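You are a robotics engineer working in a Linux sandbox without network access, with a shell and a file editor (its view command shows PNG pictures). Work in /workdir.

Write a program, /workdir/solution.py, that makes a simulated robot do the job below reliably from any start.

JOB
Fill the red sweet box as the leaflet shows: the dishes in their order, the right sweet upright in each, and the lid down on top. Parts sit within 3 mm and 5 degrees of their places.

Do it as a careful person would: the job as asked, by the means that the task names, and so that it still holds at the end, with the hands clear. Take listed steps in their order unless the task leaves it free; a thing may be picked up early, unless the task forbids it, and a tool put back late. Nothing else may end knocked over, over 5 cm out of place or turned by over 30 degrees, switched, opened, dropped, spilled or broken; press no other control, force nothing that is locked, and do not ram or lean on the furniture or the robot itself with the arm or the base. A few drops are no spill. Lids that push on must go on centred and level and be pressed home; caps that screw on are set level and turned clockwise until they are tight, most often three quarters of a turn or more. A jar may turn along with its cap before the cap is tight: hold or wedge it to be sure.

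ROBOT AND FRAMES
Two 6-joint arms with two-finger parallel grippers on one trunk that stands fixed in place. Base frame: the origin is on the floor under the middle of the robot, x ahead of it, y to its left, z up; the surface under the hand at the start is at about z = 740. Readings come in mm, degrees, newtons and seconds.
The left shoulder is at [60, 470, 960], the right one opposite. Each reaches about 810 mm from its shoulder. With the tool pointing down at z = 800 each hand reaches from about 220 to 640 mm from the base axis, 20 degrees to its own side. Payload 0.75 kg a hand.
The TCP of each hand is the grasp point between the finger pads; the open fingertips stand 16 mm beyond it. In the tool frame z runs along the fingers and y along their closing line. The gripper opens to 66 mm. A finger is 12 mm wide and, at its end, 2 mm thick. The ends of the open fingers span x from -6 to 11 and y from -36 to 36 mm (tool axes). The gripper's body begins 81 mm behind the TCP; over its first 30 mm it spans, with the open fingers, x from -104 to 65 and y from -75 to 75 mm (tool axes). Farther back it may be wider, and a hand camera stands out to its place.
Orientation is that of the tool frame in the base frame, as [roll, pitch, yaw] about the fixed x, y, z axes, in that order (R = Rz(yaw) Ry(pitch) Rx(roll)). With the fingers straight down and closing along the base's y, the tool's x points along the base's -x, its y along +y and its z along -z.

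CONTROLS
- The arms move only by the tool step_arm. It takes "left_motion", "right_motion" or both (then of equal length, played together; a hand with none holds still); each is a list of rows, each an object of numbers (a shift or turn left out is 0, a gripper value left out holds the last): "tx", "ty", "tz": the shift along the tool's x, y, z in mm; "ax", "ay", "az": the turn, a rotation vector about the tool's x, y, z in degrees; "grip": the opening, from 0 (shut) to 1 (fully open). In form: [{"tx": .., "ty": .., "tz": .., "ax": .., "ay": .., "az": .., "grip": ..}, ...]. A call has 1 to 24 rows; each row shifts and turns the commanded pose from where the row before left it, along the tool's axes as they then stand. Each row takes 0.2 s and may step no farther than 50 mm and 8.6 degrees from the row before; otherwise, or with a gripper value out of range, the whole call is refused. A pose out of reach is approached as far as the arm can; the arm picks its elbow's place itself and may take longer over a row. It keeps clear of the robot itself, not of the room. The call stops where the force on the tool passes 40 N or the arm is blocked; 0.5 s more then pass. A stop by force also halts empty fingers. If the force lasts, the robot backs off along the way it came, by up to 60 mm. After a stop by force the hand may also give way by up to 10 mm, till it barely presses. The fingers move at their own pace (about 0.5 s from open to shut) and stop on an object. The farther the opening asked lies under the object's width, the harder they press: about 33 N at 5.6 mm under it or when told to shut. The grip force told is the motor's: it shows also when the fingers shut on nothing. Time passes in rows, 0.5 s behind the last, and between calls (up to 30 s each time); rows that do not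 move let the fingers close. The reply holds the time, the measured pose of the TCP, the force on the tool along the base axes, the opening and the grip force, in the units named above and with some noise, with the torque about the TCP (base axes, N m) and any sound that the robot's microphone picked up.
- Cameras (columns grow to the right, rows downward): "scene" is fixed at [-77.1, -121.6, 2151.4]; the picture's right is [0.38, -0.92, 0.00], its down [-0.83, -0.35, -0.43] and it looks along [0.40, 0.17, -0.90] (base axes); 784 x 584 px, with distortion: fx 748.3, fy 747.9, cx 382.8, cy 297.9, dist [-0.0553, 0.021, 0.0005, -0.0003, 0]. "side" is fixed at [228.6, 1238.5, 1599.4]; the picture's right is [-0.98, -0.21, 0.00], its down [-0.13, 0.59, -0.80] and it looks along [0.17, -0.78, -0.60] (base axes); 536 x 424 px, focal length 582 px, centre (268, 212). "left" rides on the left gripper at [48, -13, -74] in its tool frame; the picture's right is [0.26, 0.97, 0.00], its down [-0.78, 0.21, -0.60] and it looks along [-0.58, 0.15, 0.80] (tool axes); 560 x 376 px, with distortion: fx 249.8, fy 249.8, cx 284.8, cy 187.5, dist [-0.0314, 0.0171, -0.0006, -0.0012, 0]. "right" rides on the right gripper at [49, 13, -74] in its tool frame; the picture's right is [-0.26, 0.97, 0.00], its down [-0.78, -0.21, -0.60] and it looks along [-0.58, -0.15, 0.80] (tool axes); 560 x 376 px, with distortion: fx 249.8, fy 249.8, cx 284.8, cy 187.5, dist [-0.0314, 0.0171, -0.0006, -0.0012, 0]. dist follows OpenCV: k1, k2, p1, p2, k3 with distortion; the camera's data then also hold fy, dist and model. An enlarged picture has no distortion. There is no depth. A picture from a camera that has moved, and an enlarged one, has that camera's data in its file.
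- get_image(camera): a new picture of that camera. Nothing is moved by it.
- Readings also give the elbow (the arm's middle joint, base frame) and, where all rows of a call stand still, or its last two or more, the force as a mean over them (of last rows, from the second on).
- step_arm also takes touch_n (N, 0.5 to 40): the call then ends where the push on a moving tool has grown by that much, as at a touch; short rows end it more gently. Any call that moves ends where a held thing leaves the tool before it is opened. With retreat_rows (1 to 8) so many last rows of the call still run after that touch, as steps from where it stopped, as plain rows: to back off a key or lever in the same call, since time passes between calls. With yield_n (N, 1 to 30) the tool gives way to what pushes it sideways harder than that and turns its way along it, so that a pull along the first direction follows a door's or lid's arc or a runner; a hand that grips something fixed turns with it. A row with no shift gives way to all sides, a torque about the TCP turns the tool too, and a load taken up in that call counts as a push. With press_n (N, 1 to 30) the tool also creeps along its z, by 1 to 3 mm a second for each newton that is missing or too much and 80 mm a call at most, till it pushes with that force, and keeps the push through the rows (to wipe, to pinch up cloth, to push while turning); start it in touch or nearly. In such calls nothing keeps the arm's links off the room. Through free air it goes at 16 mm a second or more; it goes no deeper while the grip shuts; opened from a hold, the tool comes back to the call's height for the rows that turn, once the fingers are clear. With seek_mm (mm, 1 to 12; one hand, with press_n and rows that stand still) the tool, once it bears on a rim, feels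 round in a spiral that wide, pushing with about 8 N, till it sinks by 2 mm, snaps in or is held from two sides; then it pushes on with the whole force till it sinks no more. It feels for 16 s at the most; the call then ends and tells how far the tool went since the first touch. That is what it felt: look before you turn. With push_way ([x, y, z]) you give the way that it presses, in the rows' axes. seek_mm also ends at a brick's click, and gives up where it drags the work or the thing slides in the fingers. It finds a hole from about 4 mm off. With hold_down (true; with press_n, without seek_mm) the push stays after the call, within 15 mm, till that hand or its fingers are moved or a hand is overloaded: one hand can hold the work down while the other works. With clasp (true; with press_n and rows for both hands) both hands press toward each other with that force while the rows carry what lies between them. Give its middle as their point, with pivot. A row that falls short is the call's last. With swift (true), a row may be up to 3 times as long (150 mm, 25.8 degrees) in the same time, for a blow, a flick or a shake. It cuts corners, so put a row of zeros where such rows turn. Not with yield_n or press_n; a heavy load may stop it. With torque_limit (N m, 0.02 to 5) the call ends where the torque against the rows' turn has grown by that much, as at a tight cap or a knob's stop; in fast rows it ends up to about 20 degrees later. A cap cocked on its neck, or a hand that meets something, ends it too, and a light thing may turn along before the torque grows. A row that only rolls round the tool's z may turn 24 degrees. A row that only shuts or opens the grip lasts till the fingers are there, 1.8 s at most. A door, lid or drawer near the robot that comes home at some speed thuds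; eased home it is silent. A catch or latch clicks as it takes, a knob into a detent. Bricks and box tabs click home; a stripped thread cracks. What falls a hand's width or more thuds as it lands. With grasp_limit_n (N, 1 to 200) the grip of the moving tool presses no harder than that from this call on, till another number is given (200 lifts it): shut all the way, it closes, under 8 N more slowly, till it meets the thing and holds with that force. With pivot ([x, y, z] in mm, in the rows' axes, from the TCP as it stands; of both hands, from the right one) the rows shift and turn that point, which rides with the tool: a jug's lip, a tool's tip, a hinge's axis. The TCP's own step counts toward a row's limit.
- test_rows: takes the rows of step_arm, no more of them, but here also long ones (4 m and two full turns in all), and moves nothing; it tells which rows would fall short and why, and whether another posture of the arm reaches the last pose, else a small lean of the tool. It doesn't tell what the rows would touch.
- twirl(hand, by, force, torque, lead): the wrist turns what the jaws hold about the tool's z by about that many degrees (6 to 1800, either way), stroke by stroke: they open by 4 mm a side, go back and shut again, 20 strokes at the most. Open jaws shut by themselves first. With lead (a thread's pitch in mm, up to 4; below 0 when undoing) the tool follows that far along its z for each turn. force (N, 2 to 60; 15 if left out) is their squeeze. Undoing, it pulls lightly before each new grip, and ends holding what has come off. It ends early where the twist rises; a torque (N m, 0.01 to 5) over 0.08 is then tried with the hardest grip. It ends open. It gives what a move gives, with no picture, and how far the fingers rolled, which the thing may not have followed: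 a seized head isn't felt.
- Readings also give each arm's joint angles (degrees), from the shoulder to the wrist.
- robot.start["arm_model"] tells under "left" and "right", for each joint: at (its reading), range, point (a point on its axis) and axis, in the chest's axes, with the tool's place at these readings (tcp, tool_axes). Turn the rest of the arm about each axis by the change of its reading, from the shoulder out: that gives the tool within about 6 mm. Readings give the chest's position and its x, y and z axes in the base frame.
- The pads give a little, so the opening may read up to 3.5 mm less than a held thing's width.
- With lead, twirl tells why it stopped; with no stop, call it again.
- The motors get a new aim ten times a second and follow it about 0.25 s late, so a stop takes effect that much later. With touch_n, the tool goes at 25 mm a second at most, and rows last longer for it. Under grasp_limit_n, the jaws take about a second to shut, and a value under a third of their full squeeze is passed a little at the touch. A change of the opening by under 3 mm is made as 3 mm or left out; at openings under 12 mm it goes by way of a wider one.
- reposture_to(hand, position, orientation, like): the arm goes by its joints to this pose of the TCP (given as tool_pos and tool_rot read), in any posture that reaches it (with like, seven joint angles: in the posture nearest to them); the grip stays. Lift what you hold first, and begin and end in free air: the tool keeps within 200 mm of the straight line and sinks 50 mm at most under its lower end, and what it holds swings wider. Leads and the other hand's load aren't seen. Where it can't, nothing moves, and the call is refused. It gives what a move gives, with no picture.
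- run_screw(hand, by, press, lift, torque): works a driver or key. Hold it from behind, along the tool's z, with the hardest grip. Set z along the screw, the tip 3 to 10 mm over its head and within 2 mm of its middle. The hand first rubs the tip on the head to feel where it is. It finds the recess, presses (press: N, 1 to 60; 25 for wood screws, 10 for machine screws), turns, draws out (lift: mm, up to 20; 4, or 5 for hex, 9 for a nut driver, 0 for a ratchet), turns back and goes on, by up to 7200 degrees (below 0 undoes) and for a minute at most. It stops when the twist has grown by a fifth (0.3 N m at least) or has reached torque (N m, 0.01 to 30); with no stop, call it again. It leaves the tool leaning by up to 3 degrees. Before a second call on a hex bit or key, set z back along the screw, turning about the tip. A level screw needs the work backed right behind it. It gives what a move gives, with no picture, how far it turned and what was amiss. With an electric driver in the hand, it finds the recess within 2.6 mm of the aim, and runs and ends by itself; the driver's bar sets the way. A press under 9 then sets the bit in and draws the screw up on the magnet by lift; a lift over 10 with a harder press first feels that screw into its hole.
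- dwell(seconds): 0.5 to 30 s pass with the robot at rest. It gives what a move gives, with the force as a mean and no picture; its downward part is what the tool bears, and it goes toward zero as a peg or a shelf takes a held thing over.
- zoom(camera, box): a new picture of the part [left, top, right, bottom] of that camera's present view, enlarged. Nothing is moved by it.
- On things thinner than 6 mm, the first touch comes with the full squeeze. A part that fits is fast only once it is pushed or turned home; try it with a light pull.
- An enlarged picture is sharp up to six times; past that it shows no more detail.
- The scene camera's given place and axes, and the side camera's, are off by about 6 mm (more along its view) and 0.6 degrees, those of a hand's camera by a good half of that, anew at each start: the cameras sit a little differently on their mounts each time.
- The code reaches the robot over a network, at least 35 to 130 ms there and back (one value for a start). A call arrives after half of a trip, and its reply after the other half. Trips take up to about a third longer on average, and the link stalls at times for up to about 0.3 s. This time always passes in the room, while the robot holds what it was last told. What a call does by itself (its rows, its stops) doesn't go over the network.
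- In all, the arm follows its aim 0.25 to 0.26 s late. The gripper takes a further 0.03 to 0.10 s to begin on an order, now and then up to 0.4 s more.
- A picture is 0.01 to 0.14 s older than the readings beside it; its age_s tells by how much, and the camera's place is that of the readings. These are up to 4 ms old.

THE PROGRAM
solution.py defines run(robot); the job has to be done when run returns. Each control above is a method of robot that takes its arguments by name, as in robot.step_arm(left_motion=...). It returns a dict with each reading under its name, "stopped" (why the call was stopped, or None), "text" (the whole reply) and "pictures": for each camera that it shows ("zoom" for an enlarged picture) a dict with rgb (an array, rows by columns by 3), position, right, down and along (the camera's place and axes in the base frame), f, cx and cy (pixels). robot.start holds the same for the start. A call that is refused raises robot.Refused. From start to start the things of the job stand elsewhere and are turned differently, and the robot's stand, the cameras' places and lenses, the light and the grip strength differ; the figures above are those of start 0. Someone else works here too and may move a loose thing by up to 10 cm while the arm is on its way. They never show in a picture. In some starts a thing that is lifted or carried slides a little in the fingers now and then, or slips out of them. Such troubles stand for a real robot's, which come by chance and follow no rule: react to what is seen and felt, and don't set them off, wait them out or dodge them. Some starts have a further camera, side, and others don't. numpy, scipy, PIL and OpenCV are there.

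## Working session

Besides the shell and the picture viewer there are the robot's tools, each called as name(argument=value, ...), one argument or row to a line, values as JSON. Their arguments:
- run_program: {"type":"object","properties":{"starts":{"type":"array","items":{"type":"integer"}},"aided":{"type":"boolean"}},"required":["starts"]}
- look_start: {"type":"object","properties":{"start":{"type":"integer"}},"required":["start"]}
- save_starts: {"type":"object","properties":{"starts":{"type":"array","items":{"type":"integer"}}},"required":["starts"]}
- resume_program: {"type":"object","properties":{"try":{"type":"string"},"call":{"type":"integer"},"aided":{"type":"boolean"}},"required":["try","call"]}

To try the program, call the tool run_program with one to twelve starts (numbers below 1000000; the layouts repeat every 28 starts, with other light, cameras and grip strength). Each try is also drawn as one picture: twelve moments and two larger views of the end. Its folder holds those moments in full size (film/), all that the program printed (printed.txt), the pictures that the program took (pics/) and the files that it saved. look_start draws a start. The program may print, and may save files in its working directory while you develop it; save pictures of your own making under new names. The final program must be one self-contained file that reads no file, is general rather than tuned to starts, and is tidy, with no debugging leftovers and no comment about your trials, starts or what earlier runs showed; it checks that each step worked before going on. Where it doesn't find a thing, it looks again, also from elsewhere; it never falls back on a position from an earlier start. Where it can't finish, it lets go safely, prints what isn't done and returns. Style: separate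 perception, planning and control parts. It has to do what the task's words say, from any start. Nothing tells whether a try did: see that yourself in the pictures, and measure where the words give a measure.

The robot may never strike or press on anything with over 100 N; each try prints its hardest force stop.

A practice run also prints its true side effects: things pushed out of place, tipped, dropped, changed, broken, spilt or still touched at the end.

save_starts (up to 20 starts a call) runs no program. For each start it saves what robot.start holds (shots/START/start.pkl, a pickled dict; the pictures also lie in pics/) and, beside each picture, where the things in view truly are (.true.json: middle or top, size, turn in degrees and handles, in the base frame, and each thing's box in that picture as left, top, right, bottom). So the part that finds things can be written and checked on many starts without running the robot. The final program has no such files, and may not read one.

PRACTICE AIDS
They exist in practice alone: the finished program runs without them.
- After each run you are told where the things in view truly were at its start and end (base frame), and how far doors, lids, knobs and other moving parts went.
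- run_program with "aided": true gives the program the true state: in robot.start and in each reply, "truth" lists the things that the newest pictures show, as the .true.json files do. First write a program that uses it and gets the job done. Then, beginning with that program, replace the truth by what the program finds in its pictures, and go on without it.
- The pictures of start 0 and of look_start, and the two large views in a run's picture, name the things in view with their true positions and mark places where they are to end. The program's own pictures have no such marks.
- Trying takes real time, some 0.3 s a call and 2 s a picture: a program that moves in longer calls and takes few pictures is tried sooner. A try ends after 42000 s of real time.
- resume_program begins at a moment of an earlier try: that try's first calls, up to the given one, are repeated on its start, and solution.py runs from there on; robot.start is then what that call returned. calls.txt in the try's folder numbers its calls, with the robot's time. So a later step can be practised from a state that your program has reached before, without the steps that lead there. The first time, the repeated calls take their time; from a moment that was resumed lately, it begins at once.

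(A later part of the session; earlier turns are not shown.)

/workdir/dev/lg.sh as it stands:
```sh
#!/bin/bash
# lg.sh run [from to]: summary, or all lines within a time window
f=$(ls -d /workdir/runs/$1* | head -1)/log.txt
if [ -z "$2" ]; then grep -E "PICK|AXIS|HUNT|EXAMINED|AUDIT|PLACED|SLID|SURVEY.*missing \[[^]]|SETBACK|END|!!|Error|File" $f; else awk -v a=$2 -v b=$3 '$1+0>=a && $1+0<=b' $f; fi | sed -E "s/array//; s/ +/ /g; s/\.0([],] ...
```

```bash
cd /workdir && cat src/e_world.py; 
```

```text
# ======================================================================================
# Perception: one Kalman filter over a tree of frames (arms, cameras and things)
# ======================================================================================

DRIFT = np.array([0.7, 0.7, 0.7, 0.3, 0.3, 0.3])  # what the arm's error model leaves over
DRIFT_RANGE = 60.0                                # joint travel over which that changes
TOPPLED = 42.0                                    # the tilt from which a sweet is off its foot


class Setback(Exception):
    """A step did not work out; the job goes on from what is seen next."""


class Frames(dict):
    def __missing__(self, name):
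        raise Setback(f"{name} has been lost from sight")


class Rigid:
    def __init__(self, local):
        self.local = local

    def state(self):
        return self.local, np.eye(6)

    def correct(self, change):
        self.local = twisted(self.local, change)


class Linkage:
    """An arm whose true joint angles differ from the readings with posture and load."""

    SIGMAS = np.r_[[1.6] * 6, [0.9] * 12, 0.0, 0.2, 0.5, 1.0, 1.0, 0.0]

    def __init__(self):
        self.joints = np.zeros(6)
        self.weights = np.zeros((4, 6))

    @staticmethod
    def features(joints):
        angles = np.radians(joints)
        return np.stack([np.ones_like(angles), np.sin(angles), np.cos(angles),
                         gravity_torques(joints)], -2)

    def errors(self, joints):
        return (self.features(joints) * self.weights).sum(-2)

    def state(self):
        chain = forward(self.joints + self.errors(self.joints))
        return chain[0], np.tile(joint_slopes(*chain), 4) * self.features(self.joints).ravel()

    def correct(self, change):
        self.weights = self.weights + change.reshape(4, 6)

    @property
    def local(self):
        return self.tool_at(self.joints)

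    def tool_at(self, joints):
        return forward(joints + self.errors(joints))[0]

    def joints_for(self, tool):
        joints = true = backward(tool)
        for _ in range(3):
            joints = true - self.errors(joints)
        return joints


class World:
    def __init__(self):
        self.nodes, self.parents, self.spans = Frames(), Frames(), {}
        self.table = None
        self.woods, self.last_seen = {}, {}
        self.examined = set()
        self.cov = np.zeros((0, 0))
        self.openings = {}
        for hand in HANDS:
            self.put(hand + " shoulder", None, pose(SHOULDER[hand]), (3, 3, 3, 0.3, 0.3, 0.3))
            self.add(hand + " arm", hand + " shoulder", Linkage(), Linkage.SIGMAS)
            self.put(hand + " wrist", hand + " arm", pose(), (2, 2, 2, 0.7, 0.7, 0.7))
            self.put(hand, hand + " wrist", pose(), DRIFT)

    @property
    def things(self):
        return [name for name in SHAPES if name in self.nodes]

    def children(self, parent):
        return [name for name in self.things if self.parents[name] == parent]

    def add(self, name, parent, node, sigmas):
        if name not in self.spans:
            self.spans[name] = slice(len(self.cov), len(self.cov) + len(sigmas))
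            self.cov = np.pad(self.cov, (0, len(sigmas)))
        self.nodes[name], self.parents[name] = node, parent
        self.cov[self.spans[name]] = self.cov[:, self.spans[name]] = 0
        self.loosen(name, sigmas)

    def put(self, name, parent, local, sigmas):
        self.add(name, parent, Rigid(local), sigmas)

    def forget(self, name):
        for child in self.children(name):
            self.forget(child)
        if name in self.nodes:
            place = self.place(name)
            self.last_seen[name] = shifted(SHAPES[name].standing(*place[:2, 3], yaw_of(place)), UP * 14)
            self.examined.discard(name)
            del self.nodes[name]

    def whereabouts(self, name):
        return self.place(name) if name in self.nodes else self.last_seen[name]

    def loosen(self, name, sigmas):
        self.cov[self.spans[name], self.spans[name]] += np.diag(np.square(sigmas))

    def freedom(self, name):
        """The twists (columns) by which a thing typically strays when it is nudged."""
        if self.parents[name] in HANDS:
            turns = (0, 0, 0) if name in BALLS else (0.4, 3, 0.2)
            return carry_twist(PINCH, self.nodes[name].local[:3, 3]) * (1, 0.15, 1, *turns)
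        if name in SWEETS:
            return np.diag((1, 1, 0.3, 0, 0, 0) if name in BALLS else (1, 1, 0.3, 1, 1, 0))
        rocks = 1.0 if self.parents[name] else 0.0 if name in ("box", "board") else 0.2
        return np.diag(np.r_[1, 1, rocks, np.array((rocks, rocks, 1)) * 60 / SHAPES[name].radius])

    def nudge(self, name, size):
        freedom = self.freedom(name) * size
        self.cov[self.spans[name], self.spans[name]] += freedom @ freedom.T

    def pin(self, name, local, sigmas):
        """Takes in that a thing has about this pose in its parent's frame."""
        place, slopes = self.relation(name, self.parents[name])
        self.update(slopes, twist_between(place, local), np.diag(np.square(sigmas)))

    def is_firm(self, name):
        return self.cov.diagonal()[self.spans[name]].max() < 0.7

    def read(self, readings):
        for hand in HANDS:
            joints = told_joints(readings, hand)
            kept = np.exp(-norm(joints - self.joints(hand)) / DRIFT_RANGE)
            self.nodes[hand + " arm"].joints = joints
            self.openings[hand] = readings[hand + "_opening"]
            self.nodes[hand].correct((kept - 1) * twist_between(pose(), self.nodes[hand].local))
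            self.cov[self.spans[hand]] *= kept
            self.cov[:, self.spans[hand]] *= kept
            self.loosen(hand, DRIFT * np.sqrt(1 - kept ** 2))

    def frame(self, name):
        """A frame's pose in the base frame, and its twist for each unit of the state."""
        if name is None:
            return pose(), np.zeros((6, len(self.cov)))
        outer, slopes = self.frame(self.parents[name])
        local, own = self.nodes[name].state()
        place = outer @ local
        slopes = carry_twist(outer[:3, 3], place[:3, 3]) @ slopes
        slopes[:, self.spans[name]] += both_axes(outer[:3, :3]) @ own
        return place, slopes

    def relation(self, name, seen_from):
        (place, slopes), (outer, outer_slopes) = self.frame(name), self.frame(seen_from)
        slopes = slopes - carry_twist(outer[:3, 3], place[:3, 3]) @ outer_slopes
        return inverse(outer) @ place, both_axes(outer[:3, :3].T) @ slopes

    def place(self, name, seen_from=None):
        place = pose() if name is None else self.place(self.parents[name]) @ self.nodes[name].local
        return place if seen_from is None else inverse(self.place(seen_from)) @ place

    def update(self, slopes, misses, noise, gate=np.inf):
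        """Takes in a measurement, unless it is more surprising than the gate allows."""
        total = slopes @ self.cov @ slopes.T + noise
        if misses @ np.linalg.solve(total, misses) > gate:
            return False
        gain = np.linalg.solve(total, slopes @ self.cov).T
        self.cov -= gain @ total @ gain.T
        self.cov = (self.cov + self.cov.T) / 2
        for name, node in self.nodes.items():
            node.correct(gain[self.spans[name]] @ misses)
        return True

    def joints(self, hand):
        return self.nodes[hand + " arm"].joints

    def arm_parts(self, hand):
        return (self.nodes[hand + " shoulder"].local, self.nodes[hand + " arm"],
                self.nodes[hand + " wrist"].local @ self.nodes[hand].local)

    def tool_at(self, hand, joints):
        shoulder, arm, wrist = self.arm_parts(hand)
        return shoulder @ arm.tool_at(joints) @ wrist

    def joints_for(self, hand, tool):
        """The joint readings at which the tool truly has this pose."""
        shoulder, arm, wrist = self.arm_parts(hand)
        return arm.joints_for(inverse(shoulder) @ tool @ inverse(wrist))

    def joints_within_reach(self, hand, tool):
        """The joints for this pose, or for one nearer to the shoulder if it is too far."""
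        inward = unit((SHOULDER[hand] - tool[:3, 3]) * (1, 1, 0))
        for pull in range(0, 300, 2):
            joints = self.joints_for(hand, shifted(tool, inward * pull))
            if joints[2] > JOINT_LOW[2] - 6:
                break
        return joints

    def obstacles(self, *besides):
        return [name for name in self.things if name not in besides and self.parents[name] not in HANDS]

    def clearance(self, points, names):
        """How far each point is from the table, the robot and these things, up to 40 mm."""
        result = np.minimum(points[..., 2] - TABLE_Z, beyond_robot(points)).clip(max=40.0)
        for name in names:
            shape, place = SHAPES[name], self.place(name)
            near = np.hypot(points[..., 0] - place[0, 3], points[..., 1] - place[1, 3]) < shape.radius + 40
            result[near] = np.minimum(result[near], shape.distance(apply(inverse(place), points[near])))
        return result

    def beyond_outline(self, name, points):
        """How far points are from a thing, seen from above."""
        if name not in self.nodes:
            return np.full(points.shape[:-1], np.inf)
        place = self.place(name)
        return SHAPES[name].outline.distance((points - place[:3, 3]) @ about(2, yaw_of(place)))

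    def beyond_table(self, points):
        if self.table is None:
            return rectangle(*WORK_AREA).distance(points)
        return TABLE_ROUND_BOARD.distance(apply(inverse(self.table), points))

    def resting(self, name, place):
        """The parent and the pose of a thing that rests at this spot."""
        shape, spot = SHAPES[name], place[:3, 3]
        standing = shape.standing(*spot[:2], yaw_of(place))
        if name != "box" and "box" in self.nodes and self.beyond_outline("box", spot) < -10:
            if name == "lid":
                return "box", shifted(standing, UP * BOX_FLANGE)
            return "box", shifted(standing, UP * (BOX_FLOOR + DISH_FLOOR * (name in SWEETS)))
        if name in SWEETS and "board" in self.nodes:
            return None, resting_sweet(shape, spot, self.place("board"))
        return None, standing

    def settle(self, name, place, doubt):
        """Notes a thing as resting about at this place."""
        parent, rest = self.resting(name, place)
        rim = apply(rest, SHAPES[name].rim)
        gap = min([self.beyond_outline(other, rim).min() for other in self.obstacles(name)], default=99)
        height, rock = 0.15, 0.1
        if name == "leaflet" or gap < 2 and name not in ("box", "board"):
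            height = rock = min(doubt, 5.0)
        sigmas = np.array([doubt, doubt, height, rock, rock, 2.0])
        if name in SWEETS:
            sigmas *= (1, 1, 0.4, name not in BALLS, name not in BALLS, 0)
        self.put(name, parent, inverse(self.place(parent)) @ rest, sigmas)

    def perch(self, name, place, sigmas):
        """Notes a thing as lying just so, on whatever bears it."""
        parent = self.resting(name, place)[0]
        self.put(name, parent, inverse(self.place(parent)) @ place, sigmas)

    def note_axis(self, name, axes, merits):
        """Notes how a sweet rests, from the merits of the directions that its axis may have."""
        place, toppled = self.place(name), axes[:, 2] < np.cos(np.radians(TOPPLED))
        rise = place[2, 3] - self.resting(name, place)[1][2, 3]
        # A ball that is off its foot lies higher.
        merits = merits + toppled * (2 * np.clip(rise - 3, -2.5, 2.5) if name in BALLS and rise < 9 else -3)
        if toppled[merits.argmax()] or rise > 5:
            odds = np.exp((merits - merits.max()) / 2) * (axes @ axes[merits.argmax()] > 0.8)
            self.perch(name, pose(place[:3, 3], leaning(unit(odds @ axes))), (2, 2, 2, 0, 0, 0))
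        else:
            self.settle(name, place, 2.0)

    def rests_unsurely(self, name):
        rocks = self.cov.diagonal()[self.spans[name]][2:5].max() > 1
        return name not in self.examined and (rocks or name in SWEETS)
```

```bash
cd /workdir && cat src/f_eyes.py; 
```

```text
# ======================================================================================
# Perception: colours, tracking known things and finding missing ones
# ======================================================================================

# Colours as differences from the table's wood: log red/green, log blue/green, log brightness.
HUES = {"pink": (0.35, 0.25), "purple": (0.25, 0.75), "blue": (-0.6, 0.6), "green": (-0.6, -0.35),
        "yellow": (0.05, -0.9), "orange": (0.34, -0.7), "white": (-0.11, 0.2), "lid": (0.8, 0.05),
        "mooncake": (0.34, -0.62), "tea": (-0.38, -0.62), "taro": (0.24, 0.72), "foil": (1.35, 0.2),
        "sesame": (0.23, -0.47), "peach": (0.47, 0.35), "almond": (-0.06, 0.09)}
BRIGHTNESS = {"mooncake": -0.72, "tea": -0.55, "taro": -0.42, "foil": -1.1,
              "sesame": -0.38, "peach": -0.18, "almond": 0.1}
CREAM = np.array([-0.06, 0.05])
GLARE = np.array([-0.13, 0.24])

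SEARCH_ORDER = (  # names, the turns to try, the step in mm
    (("leaflet",), np.arange(-36, 37, 1.5), 4.0), (("lid",), range(0, 60, 3), 3.0),
    (("box",), range(0, 60, 3), 3.0), (("board",), range(-27, 28), 3.0),
    (FANS, range(0, 360, 5), 2.0), (("white",), range(0, 60, 6), 2.0), (SWEETS, (0,), 1.5))
LARGE_THINGS = ("leaflet", "lid", "box", "board")
GOOD_FIT = 0.34
SURE_FIT = 0.5


def tint(log_colours):
    red, green, blue = np.moveaxis(log_colours, -1, 0)
    return np.stack([red - green, blue - green, (red + green + blue) / 3], -1)


def patches(rows, columns):
    """The work area in slightly overlapping pieces."""
    xs, ys = np.linspace(*WORK_AREA[:2], rows + 1), np.linspace(*WORK_AREA[2:], columns + 1)
    return [np.r_[x, y] + (-6, 6, -6, 6)
            for y, x in itertools.product(itertools.pairwise(ys), itertools.pairwise(xs))]


class Shot:
    """One picture, read against what is known of the world."""

    def __init__(self, world, camera, view):
        self.world, self.view = world, view
        self.camera = camera + " camera"
        self.hand = camera if camera in HANDS else None
        self.scores = {}

    def seen(self, name):
        return self.scores.get(name, 0) > GOOD_FIT

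    def places(self):
        """The known things that may be in the picture, in the camera's frame."""
        to_camera = inverse(self.world.place(self.camera))
        places = {name: to_camera @ self.world.place(name) for name in self.world.things}
        return {name: place for name, place in places.items()
                if self.view.shows(apply(place, SHAPES[name].faces.mean(1)), -200).any()}

    def blockers(self, places):
        faces = {name: apply(place, SHAPES[name].faces) for name, place in places.items()}
        if self.hand:
            faces[self.hand] = apply(self.world.place(self.hand, self.camera),
                                     Fingers(self.world.openings[self.hand], 1.8).faces)
        return faces

    def edges(self, name, place, blockers):
        others = [faces for other, faces in blockers.items() if other != name]
        return visible_edges(self.view, SHAPES[name], place, others)

    def spread(self, name, nudge=0.0):
        """The twists by which a thing may be off its expected place, if it was nudged that much."""
        slopes = self.world.relation(name, self.camera)[1]
        cov = 2 * slopes @ self.world.cov @ slopes.T + np.diag(np.repeat((0.7, 0.4), 3) ** 2)
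        if nudge:
            freedom = slopes[:, self.world.spans[name]] @ self.world.freedom(name) * nudge
            cov += freedom @ freedom.T
        return square_root(cov)

    def take_in(self, name, fit, coarseness=1.0, gate=np.inf):
        """Hands a fit to the filter, with the errors that all its edges have in common."""
        place, slopes = self.world.relation(name, self.camera)
        points = apply(fit.place, fit.edges.middles)
        middle, size = points.mean(0), max(norm(points.std(0)), 3.0)
        across = coarseness * np.hypot(0.15, 0.25 * norm(middle) / self.view.f)
        common = np.c_[np.diag(np.repeat((across, np.degrees(across / size)), 3)),
                       np.r_[middle * across / size, 0, 0, 0]]
        basis, rows = np.linalg.qr(fit.slopes)
        common = rows @ np.c_[carry_twist(middle, fit.place[:3, 3]) @ common, fit.rivals]
        misses = rows @ twist_between(place, fit.place) + basis.T @ fit.misses
        return self.world.update(rows @ slopes, misses, np.eye(6) + common @ common.T, gate)

    def study_fingers(self):
        shape, place = Fingers(self.world.openings[self.hand]), self.world.place(self.hand, self.camera)
        fit = Fit(self.view, visible_edges(self.view, shape, place), place, self.spread(self.hand))
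        if fit.score > SURE_FIT:
            self.take_in(self.hand, fit)
        self.scores[self.hand] = fit.score

    def joint_edges(self, anchor, names, blockers):
        """The visible edges of several things, in the frame of one of them."""
        return Edges.joined([self.edges(name, self.world.place(name, self.camera), blockers)
                             .moved(self.world.place(name, anchor)) for name in names])

    def align(self):
        """Finds the camera's place from all things at once, where it is still unsure."""
        places = self.places()
        blockers = self.blockers(places)
        counts = {name: len(self.edges(name, place, blockers)) for name, place in places.items()
                  if self.world.parents[name] not in HANDS}
        if sum(counts.values()) < 40:
            return
        anchor = max(counts, key=counts.get)
        edges, spread = self.joint_edges(anchor, counts, blockers), self.spread(anchor)
        if pixel_spread(self.view, edges, places[anchor], spread) > 10:
            fit = Fit(self.view, edges, places[anchor], spread)
            if fit.score > GOOD_FIT:
                self.take_in(anchor, fit, coarseness=8.0)

    def track(self, name, blockers, keenly):
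        """Finds a thing where it is expected, or else close by."""
        shape, place = SHAPES[name], self.world.place(name, self.camera)
        dishes = [dish for dish in self.world.children(name) if dish in DISHES and self.world.is_firm(dish)]
        edges = self.joint_edges(name, [name] + dishes, blockers)
        if len(edges) < (8 if name in SWEETS else 14):
            return
        if np.median(apply(place, edges.middles)[:, 2]) > (1.6 if self.hand else 3.0) * self.view.f:
            return
        fit = Fit(self.view, edges, place, self.spread(name), shape.roughness)
        if fit.score < SURE_FIT and (keenly or len(edges) > 0.5 * len(shape.edges(inverse(place)[:3, 3]))):
            moved = Fit(self.view, edges, place, self.spread(name, 4), shape.roughness)
            if moved.score > max(fit.score, GOOD_FIT) + 0.1:
                fit = moved
                self.world.nudge(name, 4)
        self.scores[name] = fit.score
        coarseness = 1.0 if name in DISHES + ("box", "lid") else 2.0
        if self.seen(name) and not self.take_in(name, fit, coarseness, gate=30) and fit.score > SURE_FIT:
            self.world.nudge(name, 1.5)
            if self.hand:
                self.world.loosen(self.hand, DRIFT)
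            self.take_in(name, fit, coarseness, gate=60)

    def study(self, *focus, alone=False):
        """Refines the places of the known things, and of the camera with them."""
        if self.hand and not alone:
            self.align()
        places = self.places()
        blockers = self.blockers(places)
        for name in sorted(places, key=lambda n: (n != "box", n in SWEETS, n in ("board", "leaflet"),
                                                  norm(places[n][:3, 3]) / SHAPES[n].radius)):
            if (name in focus or not alone) and self.world.parents[name] in (None, "box", self.hand):
                self.track(name, blockers, name in focus)
        return self

    def axis_merits(self, name, axes):
        """How well a sweet matches the picture with its axis along each of these directions."""
        blockers, to_camera = self.blockers(self.places()), inverse(self.world.place(self.camera))
        places = [to_camera @ pose(self.world.place(name)[:3, 3], leaning(axis)) for axis in axes]
        merits = self.colour_merits if name in BALLS else self.edge_merits
        return np.array(list(merits(name, places, blockers)))

    def edge_merits(self, name, places, blockers):
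        spread = np.diag((1.5, 1.5, 2, 1, 1, 1))
        for place in places:
            edges = self.edges(name, place, blockers)
            score = Fit(self.view, edges, place, spread, Sweet.roughness).score if len(edges) > 8 else 0.4
            yield (score - 0.4) * len(edges)

    def colour_merits(self, name, places, blockers):
        """Compares where the sweet's colour shows, in a plane across the view, with where it should."""
        plane = pose(places[0][:3, 3], leaning(unit(places[0][:3, 3])))
        points = apply(plane, np.mgrid[-50:50, -50:50, 0:1].T.reshape(-1, 3) / 2)
        shown = self.view.shows(points)
        for other, faces in blockers.items():
            if other == self.hand or other in DISHES:
                shown &= ~hidden(np.zeros(3), points, faces)
        hues = self.colours_at(points)[:, :2]
        own = norm(hues - HUES[name], axis=1) < norm(hues - CREAM, axis=1)
        signs = np.float32([own & shown, ~own & shown]).T.reshape(100, 100, 2)
        for place in places:
            place, shares = inverse(plane) @ place, np.full((84, 84), 0.05, np.float32)
            for skin, share in SHAPES[name].zones[::1 if place[2, 2] < 0 else -1]:
                outline = cv2.convexHull(np.int32((apply(place, skin)[:, :2] * 1.97 + 42) * 16))
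                cv2.fillConvexPoly(shares, outline, share, shift=4)
            odds = np.log(np.dstack([shares / 0.05, (1 - shares) / 0.95]))
            yield 0.04 * cv2.matchTemplate(signs, odds, cv2.TM_CCORR).max()

    def colours_at(self, points):
        return tint(self.view.values_at(self.view.log, points)) - self.wood

    def wood(self):
        """The table's colour in this picture, or else in the camera's last one that showed it."""
        x0, x1, y0, y1 = WORK_AREA
        spots = np.mgrid[x0:x1:8, y0:y1:8, TABLE_Z:TABLE_Z + 1].reshape(3, -1).T
        points = apply(inverse(self.world.place(self.camera)), spots)
        bare = self.view.shows(points) & (self.world.beyond_table(spots) < -8)
        for name in self.world.things:
            bare &= self.world.beyond_outline(name, spots) > 12
        for faces in self.blockers({}).values():
            bare[bare] = ~hidden(np.zeros(3), points[bare], faces)
        if bare.sum() > (400 if self.hand else 20):
            self.world.woods[self.camera] = np.median(tint(self.view.values_at(self.view.log, points[bare])), axis=0)
        return self.world.woods.get(self.camera, self.world.woods["scene camera"])

    def colour_map(self, name):
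        """For each pixel, from 0 to 1, how near it is to a paler or deeper shade of the thing."""
        hues, own = (tint(self.view.log) - self.wood)[..., :2] - CREAM, HUES[name] - CREAM
        depth = np.clip(hues @ own / (own @ own), 0.4, 1.5)
        misses = norm(hues - depth[..., None] * own, axis=2) / (0.07 + 0.12 * depth * norm(own))
        return cv2.GaussianBlur(np.exp(-misses ** 2), (0, 0), 1.5)

    def hunt(self, name, guess):
        """Looks far round a guess for a thing that may lie anyhow, and notes it there if that
        matches better than the place that it had."""
        world, shape, camera = self.world, SHAPES[name], self.world.place(self.camera)
        turns = np.array((12, 12, 16)) * (name not in SWEETS) * min(1, 80 / shape.radius)
        spread = both_axes(camera[:3, :3].T) * np.r_[22, 22, 9, turns]
        colours, best = self.colour_map(name), (GOOD_FIT + 0.3, None)
        for seed in range(8):
            fit, share = self.fit_by_colour(name, inverse(camera) @ guess, spread, colours, seed)
            if fit and fit.score > max(GOOD_FIT, self.scores.get(name, 0) + 0.08) and fit.score + share > best[0]:
                if apply(camera @ fit.place, shape.surface)[:, 2].min() > TABLE_Z - 7:
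                    best = fit.score + share, camera @ fit.place
        if best[1] is not None:
            world.perch(name, best[1], np.r_[3, 3, 5, turns / 4])
        return best[1] is not None

    def fit_by_colour(self, name, place, spread, colours, seed):
        """One try at finding a thing: its fit, and the share of it that has its colour."""
        shape, fingers = SHAPES[name], self.blockers({})
        for scope in (1.0, 0.25, 0.0):
            edges, points = self.edges(name, place, fingers), shape.surface
            for faces in (apply(place, shape.faces), *fingers.values()):
                points = points[~hidden(np.zeros(3), apply(place, points), faces)]
            if min(len(edges), len(points)) < 14:
                return None, 0.0
            if scope:
                place = search_place(self.view, edges, place, spread * scope, (points, colours), seed)
        fit = Fit(self.view, edges, place, spread / 8, shape.roughness)
        return fit, self.view.values_at(colours, apply(fit.place, points)).mean()

    def likeness(self, names, place):
        """For each of these names, from 0 to 1, how well the colours at this place suit it."""
        shape = SHAPES[names[0]]
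        patch = circle(10).corners(z=4) if names[0] in SWEETS else shape.outline.corners(3, shape.top)
        colours = tint(self.view.colours_within(apply(place, patch))) - self.wood
        if len(colours) < 20:
            return [0.0] * len(names)
        if names[0] in SWEETS:
            known = np.array([(*HUES[name], BRIGHTNESS[name]) for name in names])
            slack = (0.04, 0.06, 0.2) + np.abs(known) * (0.15, 0.15, 0.0)
            return 1 / (1 + (((colours.mean(0) - known) / slack) ** 2).sum(1) / 6)
        hues = colours[:, :2]
        glare = np.clip(hues @ GLARE / (GLARE @ GLARE), 0, 1)
        vivid = norm(hues - np.outer(glare, GLARE), axis=1) > 0.15
        if names[0] in FANS:
            votes = (hues[vivid] @ unit([HUES[name] for name in FANS]).T).argmax(1)
            return [np.sum(votes == FANS.index(name)) / max(len(votes), 0.15 * len(hues))
                    for name in names]
        if names[0] in ("white", "board"):
            return [min(1.0, 1.3 * np.mean(~vivid & (glare > 0.2)))]
        return [1.0]

    def is_vacant(self, name, place):
        """Whether a missing thing could lie here, with the known things where they are."""
        world, spot = self.world, place[:3, 3]
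        if world.beyond_table(spot) > 0:
            return False
        holders = ("board", "box") + DISHES * (name in SWEETS) + SWEETS * (name not in SWEETS)
        return all(world.beyond_outline(other, spot) > 8 for other in world.obstacles(*holders))

    def sightings(self, names, yaws, step, area):
        """Looks for things of one kind in an area: gives merit, name and pose of each match."""
        camera = self.world.place(self.camera)
        blockers = self.blockers(self.places())
        spread = both_axes(camera[:3, :3].T) * (step, step, 2, 0.5, 0.5, 2)
        spots = sweep_table(self.view, camera, SHAPES[names[0]], list(yaws), step, area)
        spots = (spot for spot in spots if self.is_vacant(names[0], spot))
        for spot in itertools.islice(spots, 12):
            for name, likeness in zip(names, self.likeness(names, inverse(camera) @ spot)):
                place = inverse(camera) @ self.world.resting(name, spot)[1]
                edges = self.edges(name, place, blockers) if likeness > 0.3 else ()
                if len(edges) >= (10 if name in SWEETS else 30):
                    fit = Fit(self.view, edges, place, spread, SHAPES[name].roughness)
                    if fit.score > GOOD_FIT:
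                        yield fit.score * likeness, name, camera @ fit.place


class Eyes:
    def __init__(self, robot, world):
        self.robot, self.world = robot, world
        self.lenses = {}
        for camera in ("scene",) + HANDS:
            view = View(robot.get_image(camera=camera)["pictures"][camera])
            self.lenses[camera] = view
            if camera in HANDS:
                mount = inverse(told_tool_pose(robot.start, camera)) @ view.told_pose
                world.put(camera + " camera", camera, mount, (5, 4, 7, 0.4, 0.4, 0.4))
            else:
                world.put("scene camera", None, view.told_pose, (7, 7, 14, 0.6, 0.6, 0.6))

    def shoot(self, camera, points=None):
        """A picture, enlarged round these points (base frame) if any are given."""
        if points is not None:
            lens = self.lenses[camera]
            pixels = lens.pixels(apply(inverse(self.world.place(camera + " camera")), points))
            low, high = np.clip((pixels.min(0), pixels.max(0)), 0, lens.size)
            size = lens.size * max(*((high - low) / lens.size), 1 / 6)
            if size[0] < 0.9 * lens.size[0]:
                low = np.clip((low + high - size) / 2, 0, lens.size - size)
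                reply = self.robot.zoom(camera=camera, box=[int(v) for v in (*low, *(low + size))])
                return Shot(self.world, camera, View(reply["pictures"]["zoom"]))
        return Shot(self.world, camera, View(self.robot.get_image(camera=camera)["pictures"][camera]))

    def look(self, camera, *focus):
        return self.shoot(camera).study(*focus)

    def look_closely(self, camera, name, margin=15.0):
        """Studies a picture that is enlarged round the thing."""
        shape = SHAPES[name]
        corners = np.vstack([shape.outline.corners(-margin, z) for z in (-shape.waist, shape.top)])
        return self.shoot(camera, apply(self.world.place(name), corners)).study(name)

    def look_at_fingers(self, hand):
        self.shoot(hand).study_fingers()
        tips = list(itertools.product((-14, 16), (-46, 46), (-10, 20)))
        self.shoot(hand, apply(self.world.place(hand), tips)).study_fingers()

    def discover(self, wanted, shots):
        """Adds those of the wanted things that show in the shots, each given with its area."""
        for group, yaws, step in SEARCH_ORDER:
            names = [name for name in group if name in wanted and name not in self.world.things]
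            if not names:
                continue
            found = [(*sighting, shot) for shot, area in shots
                     for sighting in shot.sightings(names, yaws, step, area)]
            for _, name, place, shot in sorted(found, key=lambda sighting: -sighting[0]):
                if name not in self.world.things and shot.is_vacant(name, place):
                    self.world.settle(name, place, 25.0)
                    if not shot.study(name, alone=True).seen(name):
                        self.world.forget(name)

    def review(self, wanted, shots):
        """Drops those of the wanted things that have gone, and looks for all that are missing."""
        for shot, _ in shots:
            shot.study()
        for name in wanted:
            scores = [shot.scores[name] for shot, _ in shots if name in shot.scores]
            if scores and max(scores) < GOOD_FIT and name in self.world.children(None):
                self.world.forget(name)
        self.discover(wanted, shots)

    def all_in_place(self):
        """Whether the scene camera shows all that stands on the table where it was."""
        shot = self.look("scene")
        doubtful = [name for name in self.world.children(None) if name == "box" or not shot.seen(name)]
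        return all(self.look_closely("scene", name, 50).scores.get(name, 1) > GOOD_FIT for name in doubtful)

    def survey(self, wanted):
        """Goes over the table with the scene camera: as a whole, then enlarged piece by piece."""
        self.review([name for name in wanted if name in LARGE_THINGS], [(self.shoot("scene"), WORK_AREA)])
        if self.world.table is None and "board" in self.world.things:
            self.world.table = self.world.place("board")
        tiles = []
        for x0, x1, y0, y1 in patches(3, 5):
            corners = itertools.product((x0 - 50, x1 + 50), (y0 - 50, y1 + 50), [TABLE_Z + 15])
            tiles.append((self.shoot("scene", list(corners)), (x0, x1, y0, y1)))
        self.review([name for name in wanted if name not in LARGE_THINGS], tiles)
```

```bash
cd /workdir && dev/lg.sh 014_start47 | cut -c1-170
```

```text
 6.9 c21 SURVEY p016 missing [blue]
 83.7 c71 SURVEY p052 missing [blue]
 83.7 c87 SURVEY p068 missing [blue]
 172.3 c124 SETBACK blue is nowhere to be seen
 178.2 c127 SLIDE box left [-37.5 65. 0. ] [496.5 71.3 740.1] 34.1
 196.9 c138 SLID [459.4 135.7 740.1] 34.6
 196.9 c138 PICK white left tilt 0 cost 0.4 to box at [318. 154. 739.8] lean 0 TRUE [315, 156, 753] 0
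 208.2 c147 SETBACK INJECTED DROP
 215.1 c168 SURVEY p112 missing [blue]
 240.6 c173 HUNT p115 white False TRUE [373, 136, 766] 17 -72.0
 246.3 c176 HUNT p117 white False TRUE [373, 136, 766] 17 -72.0
 246.3 c177 EXAMINED white [372.3 133.2 753.3] 17 49 TRUE [373, 136, 766] 17 -72.0
 246.3 c177 PICK white left tilt 0 cost 0.4 to box at [372.3 133.2 753.3] lean 17 TRUE [373, 136, 766] 17
 269.4 c197 PLACED white [-0.5, 0.3, -0.4, 0.1, 0.1], TRUE r=0.0 a=-30.0 foot=[745, 771] tilt=0 yaw=0
 273.0 c200 PICK green left tilt 0 cost 0.7 to box at [547.8 277.6 740. ] lean 0 TRUE [544, 281, 753] 0
 300.6 c220 PLACED green [ 0.2, 0.1, -0.1, 0.6, 0.5], TRUE r=62.4 a=0.2 foot=[745, 771] tilt=0 yaw=1
 307.4 c224 PICK yellow left tilt 0 cost 0.7 to box at [302.8 260.3 740. ] lean 0 TRUE [299, 262, 753] 0
 321.3 c233 SETBACK INJECTED DROP
 327.1 c254 SURVEY p159 missing [blue]
 347.4 c256 HUNT p160 yellow False TRUE [364, 229, 765] 31 -95.0
 353.2 c259 HUNT p162 yellow False TRUE [364, 229, 765] 31 -95.0
 359.0 c262 HUNT p164 yellow False TRUE [364, 229, 765] 31 -95.0
 359.0 c263 EXAMINED yellow [370.4 221. 753.2] 30 -92 TRUE [364, 229, 765] 31 -95.0
 359.0 c263 PICK yellow left tilt 12 cost 3.4 to box at [370.4 221. 753.2] lean 30 TRUE [364, 229, 765] 31
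 387.7 c284 PLACED yellow [-0. , 0.2, 0.1, 0.2, 0.2], TRUE r=62.6 a=0.5 foot=[745, 771] tilt=0 yaw=0
 390.5 c286 HUNT p174 pink False TRUE [531, 547, 753] 0 -125.0
 396.6 c289 HUNT p176 pink False TRUE [531, 547, 753] 0 -125.0
 402.5 c292 HUNT p178 pink False TRUE [531, 547, 753] 0 -125.0
 407.2 c295 HUNT p180 pink False TRUE [531, 547, 753] 0 -125.0
 407.2 c296 EXAMINED pink [525.4 150.8 764.7] 17 -85 TRUE [531, 547, 753] 0 -125.0
 407.2 c296 PICK pink left tilt 12 cost 1.4 to box at [525.4 150.8 764.7] lean 17 TRUE [531, 547, 753] 0
 415.2 c299 SETBACK pink is not where it was
 421.4 c318 SURVEY p201 missing [blue]
 440.4 c320 HUNT p202 pink False TRUE [531, 547, 753] 0 -125.0
 446.8 c323 HUNT p204 pink False TRUE [531, 547, 753] 0 -125.0
 452.5 c326 HUNT p206 pink False TRUE [531, 547, 753] 0 -125.0
 457.6 c329 HUNT p208 pink False TRUE [531, 547, 753] 0 -125.0
 463.3 c332 HUNT p210 pink False TRUE [531, 547, 753] 0 -125.0
 468.9 c335 HUNT p212 pink False TRUE [531, 547, 753] 0 -125.0
 468.9 c336 SETBACK pink is not where it was
 476.5 c355 SURVEY p231 missing [blue]
 496.7 c357 HUNT p232 pink False TRUE [531, 547, 753] 0 -125.0
 502.9 c360 HUNT p234 pink [521.8, 146.8, 754. ], 17, -85 TRUE [531, 547, 753] 0 -125.0
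 508.9 c363 HUNT p236 pink [526.6, 145.7, 756.3], 12, -86 TRUE [531, 547, 753] 0 -125.0
 513.8 c366 HUNT p238 pink False TRUE [531, 547, 753] 0 -125.0
 519.2 c369 HUNT p240 pink False TRUE [531, 547, 753] 0 -125.0
 519.2 c370 EXAMINED pink [524.1 147.4 754.1] 15 -84 TRUE [531, 547, 753] 0 -125.0
 519.2 c370 PICK pink left tilt 12 cost 1.3 to box at [524.1 147.4 754.1] lean 15 TRUE [531, 547, 753] 0
 527.7 c375 SETBACK pink is not where it was
 534.7 c395 SURVEY p262 missing [blue]
 555.3 c397 HUNT p263 pink False TRUE [531, 547, 753] 0 -125.0
 561.5 c400 HUNT p265 pink False TRUE [531, 547, 753] 0 -125.0
 567.7 c403 HUNT p267 pink [525.9, 155. , 755. ], 12, -86 TRUE [531, 547, 753] 0 -125.0
 573.0 c406 HUNT p269 pink False TRUE [531, 547, 753] 0 -125.0
 579.9 c409 HUNT p271 pink False TRUE [531, 547, 753] 0 -125.0
 579.9 c410 EXAMINED pink [523.4 151.7 759. ] 11 -84 TRUE [531, 547, 753] 0 -125.0
 579.9 c410 PICK pink left tilt 12 cost 1.3 to box at [523.4 151.7 759. ] lean 11 TRUE [531, 547, 753] 0
 586.1 c413 SETBACK pink is not where it was
 592.3 c432 SURVEY p292 missing [blue]
 613.3 c434 HUNT p293 pink False TRUE [531, 547, 753] 0 -125.0
 619.1 c437 HUNT p295 pink False TRUE [531, 547, 753] 0 -125.0
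 625.1 c440 HUNT p297 pink False TRUE [531, 547, 753] 0 -125.0
 629.9 c443 HUNT p299 pink False TRUE [531, 547, 753] 0 -125.0
 635.8 c446 HUNT p301 pink False TRUE [531, 547, 753] 0 -125.0
 641.6 c449 HUNT p303 pink False TRUE [531, 547, 753] 0 -125.0
 641.6 c450 SETBACK pink is not where it was
 648.7 c469 SURVEY p322 missing [blue]
 668.3 c471 HUNT p323 pink False TRUE [531, 547, 753] 0 -125.0
 674.3 c474 HUNT p325 pink False TRUE [531, 547, 753] 0 -125.0
 680.4 c477 HUNT p327 pink False TRUE [531, 547, 753] 0 -125.0
 685.9 c480 HUNT p329 pink False TRUE [531, 547, 753] 0 -125.0
 685.9 c481 EXAMINED pink [455.7 132.5 745.2] 5 -26 TRUE [531, 547, 753] 0 -125.0
 685.9 c481 PICK pink left tilt -12 cost 1.5 to box at [455.7 132.5 745.2] lean 5 TRUE [531, 547, 753] 0
 702.3 c490 SETBACK INJECTED DROP
 708.7 c511 SURVEY p351 missing [blue]
 729.3 c513 HUNT p352 pink False TRUE [531, 547, 753] 0 -125.0
 735.5 c516 HUNT p354 pink False TRUE [531, 547, 753] 0 -125.0
 741.8 c519 HUNT p356 pink False TRUE [531, 547, 753] 0 -125.0
 747.0 c522 HUNT p358 pink False TRUE [531, 547, 753] 0 -125.0
 752.8 c525 HUNT p360 pink False TRUE [531, 547, 753] 0 -125.0
 758.5 c528 HUNT p362 pink False TRUE [531, 547, 753] 0 -125.0
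 758.5 c529 SETBACK pink is not where it was
 765.6 c548 SURVEY p381 missing [blue]
 794.1 c557 EXAMINED white [461.9 134.8 748.9] 6 28 TRUE [459, 139, 762] 7 -91.0
 794.1 c557 PICK white left tilt 0 cost 0.5 to box at [461.9 134.8 748.9] lean 6 TRUE [459, 139, 762] 7
 811.9 c573 PLACED white [ 0.5, 0.3, -0.5, 0.2, 0.2], TRUE r=0.0 a=-30.0 foot=[745, 771] tilt=0 yaw=1
 815.0 c575 HUNT p395 pink False TRUE [531, 547, 753] 0 -125.0
 821.1 c578 HUNT p397 pink False TRUE [531, 547, 753] 0 -125.0
 827.3 c581 HUNT p399 pink False TRUE [531, 547, 753] 0 -125.0
 827.3 c582 EXAMINED pink [514.4 135.7 779.5] 3 -85 TRUE [531, 547, 753] 0 -125.0
 827.3 c582 PICK pink left tilt 12 cost 1.4 to box at [514.4 135.7 779.5] lean 3 TRUE [531, 547, 753] 0
 832.2 c584 SETBACK pink has moved
 838.9 c588 PICK pink left tilt -12 cost 1.4 to box at [514.9 140.7 767.4] lean 3 TRUE [531, 547, 753] 0
 843.6 c590 SETBACK pink has moved
 853.2 c595 HUNT p407 pink False TRUE [531, 547, 753] 0 -125.0
 859.3 c598 HUNT p409 pink [518.2, 147. , 759.8], 19, -84 TRUE [531, 547, 753] 0 -125.0
 865.5 c601 HUNT p411 pink False TRUE [531, 547, 753] 0 -125.0
 870.5 c604 HUNT p413 pink False TRUE [531, 547, 753] 0 -125.0
 870.5 c605 EXAMINED pink [521.1 146.9 763.3] 10 -85 TRUE [531, 547, 753] 0 -125.0
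 870.5 c605 PICK pink left tilt 12 cost 1.3 to box at [521.1 146.9 763.3] lean 10 TRUE [531, 547, 753] 0
 878.8 c607 SETBACK pink has moved
 890.3 c612 HUNT p418 pink False TRUE [531, 547, 753] 0 -125.0
 896.5 c615 HUNT p420 pink [520.7, 147.1, 751.9], 15, -84 TRUE [531, 547, 753] 0 -125.0
 902.5 c618 HUNT p422 pink False TRUE [531, 547, 753] 0 -125.0
 907.6 c621 HUNT p424 pink False TRUE [531, 547, 753] 0 -125.0
 907.6 c622 EXAMINED pink [523.1 146.9 758.4] 12 -85 TRUE [531, 547, 753] 0 -125.0
 907.6 c622 PICK pink left tilt 12 cost 1.3 to box at [523.1 146.9 758.4] lean 12 TRUE [531, 547, 753] 0
 918.2 c626 SETBACK pink has moved
 929.5 c631 HUNT p430 pink False TRUE [531, 547, 753] 0 -125.0
 935.6 c634 HUNT p432 pink [522.5, 145.9, 748.9], 18, -85 TRUE [531, 547, 753] 0 -125.0
 941.9 c637 HUNT p434 pink False TRUE [531, 547, 753] 0 -125.0
 946.8 c641 EXAMINED pink [521.1 150.8 765.3] 12 -84 TRUE [531, 547, 753] 0 -125.0
 946.8 c641 PICK pink left tilt 12 cost 1.3 to box at [521.1 150.8 765.3] lean 12 TRUE [531, 547, 753] 0
 953.3 c644 SETBACK pink is not where it was
 959.5 c663 SURVEY p457 missing [blue]
 979.0 c665 HUNT p458 pink False TRUE [531, 547, 753] 0 -125.0
 984.8 c668 HUNT p460 pink False TRUE [531, 547, 753] 0 -125.0
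 991.1 c671 HUNT p462 pink False TRUE [531, 547, 753] 0 -125.0
 995.7 c674 HUNT p464 pink False TRUE [531, 547, 753] 0 -125.0
1001.1 c677 HUNT p466 pink False TRUE [531, 547, 753] 0 -125.0
1001.1 c678 EXAMINED pink [457.8 133.7 744.2] 0 -25 TRUE [531, 547, 753] 0 -125.0
1001.1 c678 PICK pink left tilt 0 cost 1.4 to box at [457.8 133.7 744.2] lean 0 TRUE [531, 547, 753] 0
1026.6 c699 PLACED pink [ 0.2, 0. , -1.4, 1.1, -0.2], TRUE r=415.0 a=14.4 foot=[740, 766] tilt=0 yaw=20
1030.9 c702 PICK white left tilt 0 cost 0.5 to box at [459.7 135. 746.4] lean 19 TRUE [517, 144, 758] 0
1035.0 c705 SETBACK white is not where it was
1038.9 c724 SURVEY p497 missing [white, blue]
1060.0 c726 HUNT p498 white [453.9, 125. , 751.9], 14, 34 TRUE [517, 144, 758] 0 -145.0
1065.9 c729 HUNT p500 white [519.3, 137.8, 743.3], 0, 35 TRUE [517, 144, 758] 0 -145.0
1075.0 c736 EXAMINED white [518.5 137.9 745.2] 0 35 TRUE [517, 144, 758] 0 -145.0
1075.0 c736 PICK white left tilt 0 cost 2.0 to box at [518.5 137.9 745.2] lean 0 TRUE [517, 144, 758] 0
1095.9 c756 PLACED white [ 0.4, -0.6, -0.3, 0.3, 0.1], TRUE r=1.0 a=-5.0 foot=[745, 771] tilt=0 yaw=0
1095.9 c756 PICK pink left tilt -12 cost 2.5 to box at [519. 144.5 736.6] lean 7 TRUE [531, 547, 753] 0
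1110.1 c765 !! stopped in row 6 left hand: the held thing left the tool; the commanded pose is now the measured one
1110.1 c765 SETBACK the left arm stopped in row 6 left hand: the held thing left the tool; the commanded pose is now the measured one
1113.6 c767 END real 1538 cpu 366
```

```bash
cd /workdir && cat dev/lib.py dev/show.py dev/crop.py; python dev/show.py 014_start47 1 1.3 1
```

```text
import glob, pickle, json, sys, time
sys.path.insert(0,'/workdir/dev'); from mont import mont
for _f in sorted(glob.glob('/workdir/src/*.py')): exec(compile(open(_f).read(),_f,'exec'))
np.set_printoptions(precision=2, suppress=True, linewidth=200)
KEY={'lacquer sweet box':'box','sweet box lid':'lid','small mooncake':'mooncake','green tea cake':'tea','red foil sweet':'foil','long sweet board':'board'}
def key(n): return KEY.get(n,n.split()[0])
def truth(s):
    T={}
    for f in glob.glob(f'/workdir/shots/{s}/pics/*.true.json'):
        for t in json.load(open(f))['things']: T[key(t['name'])]=t
    return T
def start(s): return pickle.load(open(f'/workdir/shots/{s}/start.pkl','rb'))
def load(f):
    d=pickle.load(open(f+'.pkl','rb')); d['rgb']=cv2.imread(f+'.png')[:,:,::-1].copy(); return d
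def canvas(view,s=2): return cv2.resize((255*(view.rgb[:,:,::-1]/255.)**.75).astype(np.uint8),None,fx=s,fy=s,interpolation=cv2.INTER_CUBIC)
def draw(view,C,s=2,im=None,col=(255,255,0),text=None):
    if im is None: im=canvas(view,s)
    uv=(view.pixels(C)+.5)*s-.5
    for u,v in uv: cv2.circle(im,(int(u*8),int(v*8)),11,col,-1,cv2.LINE_AA,3)
    if text and len(uv): cv2.putText(im,text,tuple(int(a) for a in uv.mean(0)),0,.45,col,1,cv2.LINE_AA)
    return im
def shot_of(run, n):
    f=sorted(glob.glob(f'/workdir/runs/{run}*'))[0]+f'/p{int(n):03d}'
    d=pickle.load(open(f+'.pkl','rb')); d['rgb']=cv2.imread(f+'.jpg')[:,:,::-1].copy()
    w=World(); b=d['before']; w.nodes={}
    for k,v in b['nodes'].items():
        n=Linkage() if 'weights' in v else Rigid(None); vars(n).update(v); w.nodes[k]=n
    w.parents=dict(b['parents']); w.spans=dict(b['spans']); w.cov=b['cov'].astype(float); w.openings=dict(b['openings'])
    for k,v in b.get('extra',{}).items(): setattr(w,k,v)
    s=Shot(w,d["camera"],View(d)); s.meta=d
    if w.table is None and "board" in w.nodes: w.table=w.place("board")
    w.woods.setdefault("scene camera",np.array([.14,-.25,4.9]))
    return s
def overlay(s, places=None, names=None, scale=2):
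    places=places or {k:s.world.place(k,s.camera) for k in s.world.things}
    places={k:p for k,p in places.items() if k in SHAPES}
    bl=s.blockers(places); im=canvas(s.view,scale)
    for k,p in places.items():
        if names and k not in names: continue
        e=s.edges(k,p,bl)
        if len(e): draw(s.view,apply(p,e.middles),scale,im,(0,255,0) if k=='box' else (255,255,0))
    return im
def replay(run, ns):
    w=None
    for n in ns:
        s=shot_of(run,n)
        if w is None: w=s.world
        else: w.read(s.meta['read']); s.world=w
        yield s
# usage: show.py run cols scale n1 n2 ... [raw]
from lib import *
a=sys.argv[1:]; raw='raw' in a; a=[x for x in a if x!='raw']
ims=[]
for n in a[3:]:
    run=a[0]
    if '/' in n: run,n=a[0]+'_start'+n.split('/')[0],n.split('/')[1]
    s=shot_of(run,n); im=canvas(s.view,float(a[2])) if raw else overlay(s,s.meta.get('after'),scale=float(a[2]))
    cv2.putText(im,'p'+n,(4,14),0,.5,(0,255,0),1); ims.append(im)
c=int(a[1]); h=max(i.shape[0] for i in ims); w=max(i.shape[1] for i in ims)
M=np.zeros((h*-(-len(ims)//c),w*c,3),np.uint8)
for i,im in enumerate(ims): M[i//c*h:i//c*h+im.shape[0],i%c*w:i%c*w+im.shape[1]]=im
cv2.imwrite('/workdir/dev/m1.png',M)
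# crop.py run cols size n:name ... [raw] [fit]
from lib import *
a=sys.argv[1:]; raw='raw' in a; fit='fit' in a; a=[x for x in a if x not in('raw','fit')]; W=int(a[2]); ims=[]
for x in a[3:]:
    n,k=x.split(':'); s=shot_of(a[0]+'_start'+n.split('/')[0],n.split('/')[1]) if '/' in n else shot_of(a[0],n); A={n:p for n,p in s.meta['after'].items() if n in SHAPES} if 'after' in s.meta else s.places(); sh=SHAPES[k]
    if k not in A: A[k]=s.world.place(k,s.camera)
    e=s.edges(k,A[k],s.blockers(A)); sc=s.meta.get('scores',{}).get(k,0)
    if fit: f=Fit(s.view,e,A[k],np.eye(6)*2); A[k]=f.place; sc=f.score
    uv=np.clip(s.view.pixels(apply(A[k],sh.faces.reshape(-1,3))),0,s.view.size); c=(uv.min(0)+uv.max(0))/2; z=W/(np.ptp(uv,axis=0).max()*(1.5 if k in SWEETS else 1.12))
    M=np.array([[z,0,W/2-z*c[0]],[0,z,W/2-z*c[1]]]); im=cv2.warpAffine(canvas(s.view,1),M,(W,W),flags=cv2.INTER_CUBIC)
    if not raw and len(e):
        for u,v in s.view.pixels(apply(A[k],e.middles))*z+M[:,2]: cv2.circle(im,(int(u*8),int(v*8)),12,(255,0,0) if k in('yellow','orange','white','almond','box','lid') else (0,255,255),-1,cv2.LINE_AA,3)
    cv2.putText(im,f'{x} {sc:.2f}',(4,14),0,.5,(0,255,0),1); ims.append(im)
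c=int(a[1]); M=np.zeros((W*-(-len(ims)//c),W*c,3),np.uint8)
for i,im in enumerate(ims): M[i//c*W:i//c*W+W,i%c*W:i%c*W+W]=im
cv2.imwrite('/workdir/dev/m1.png',M)
```

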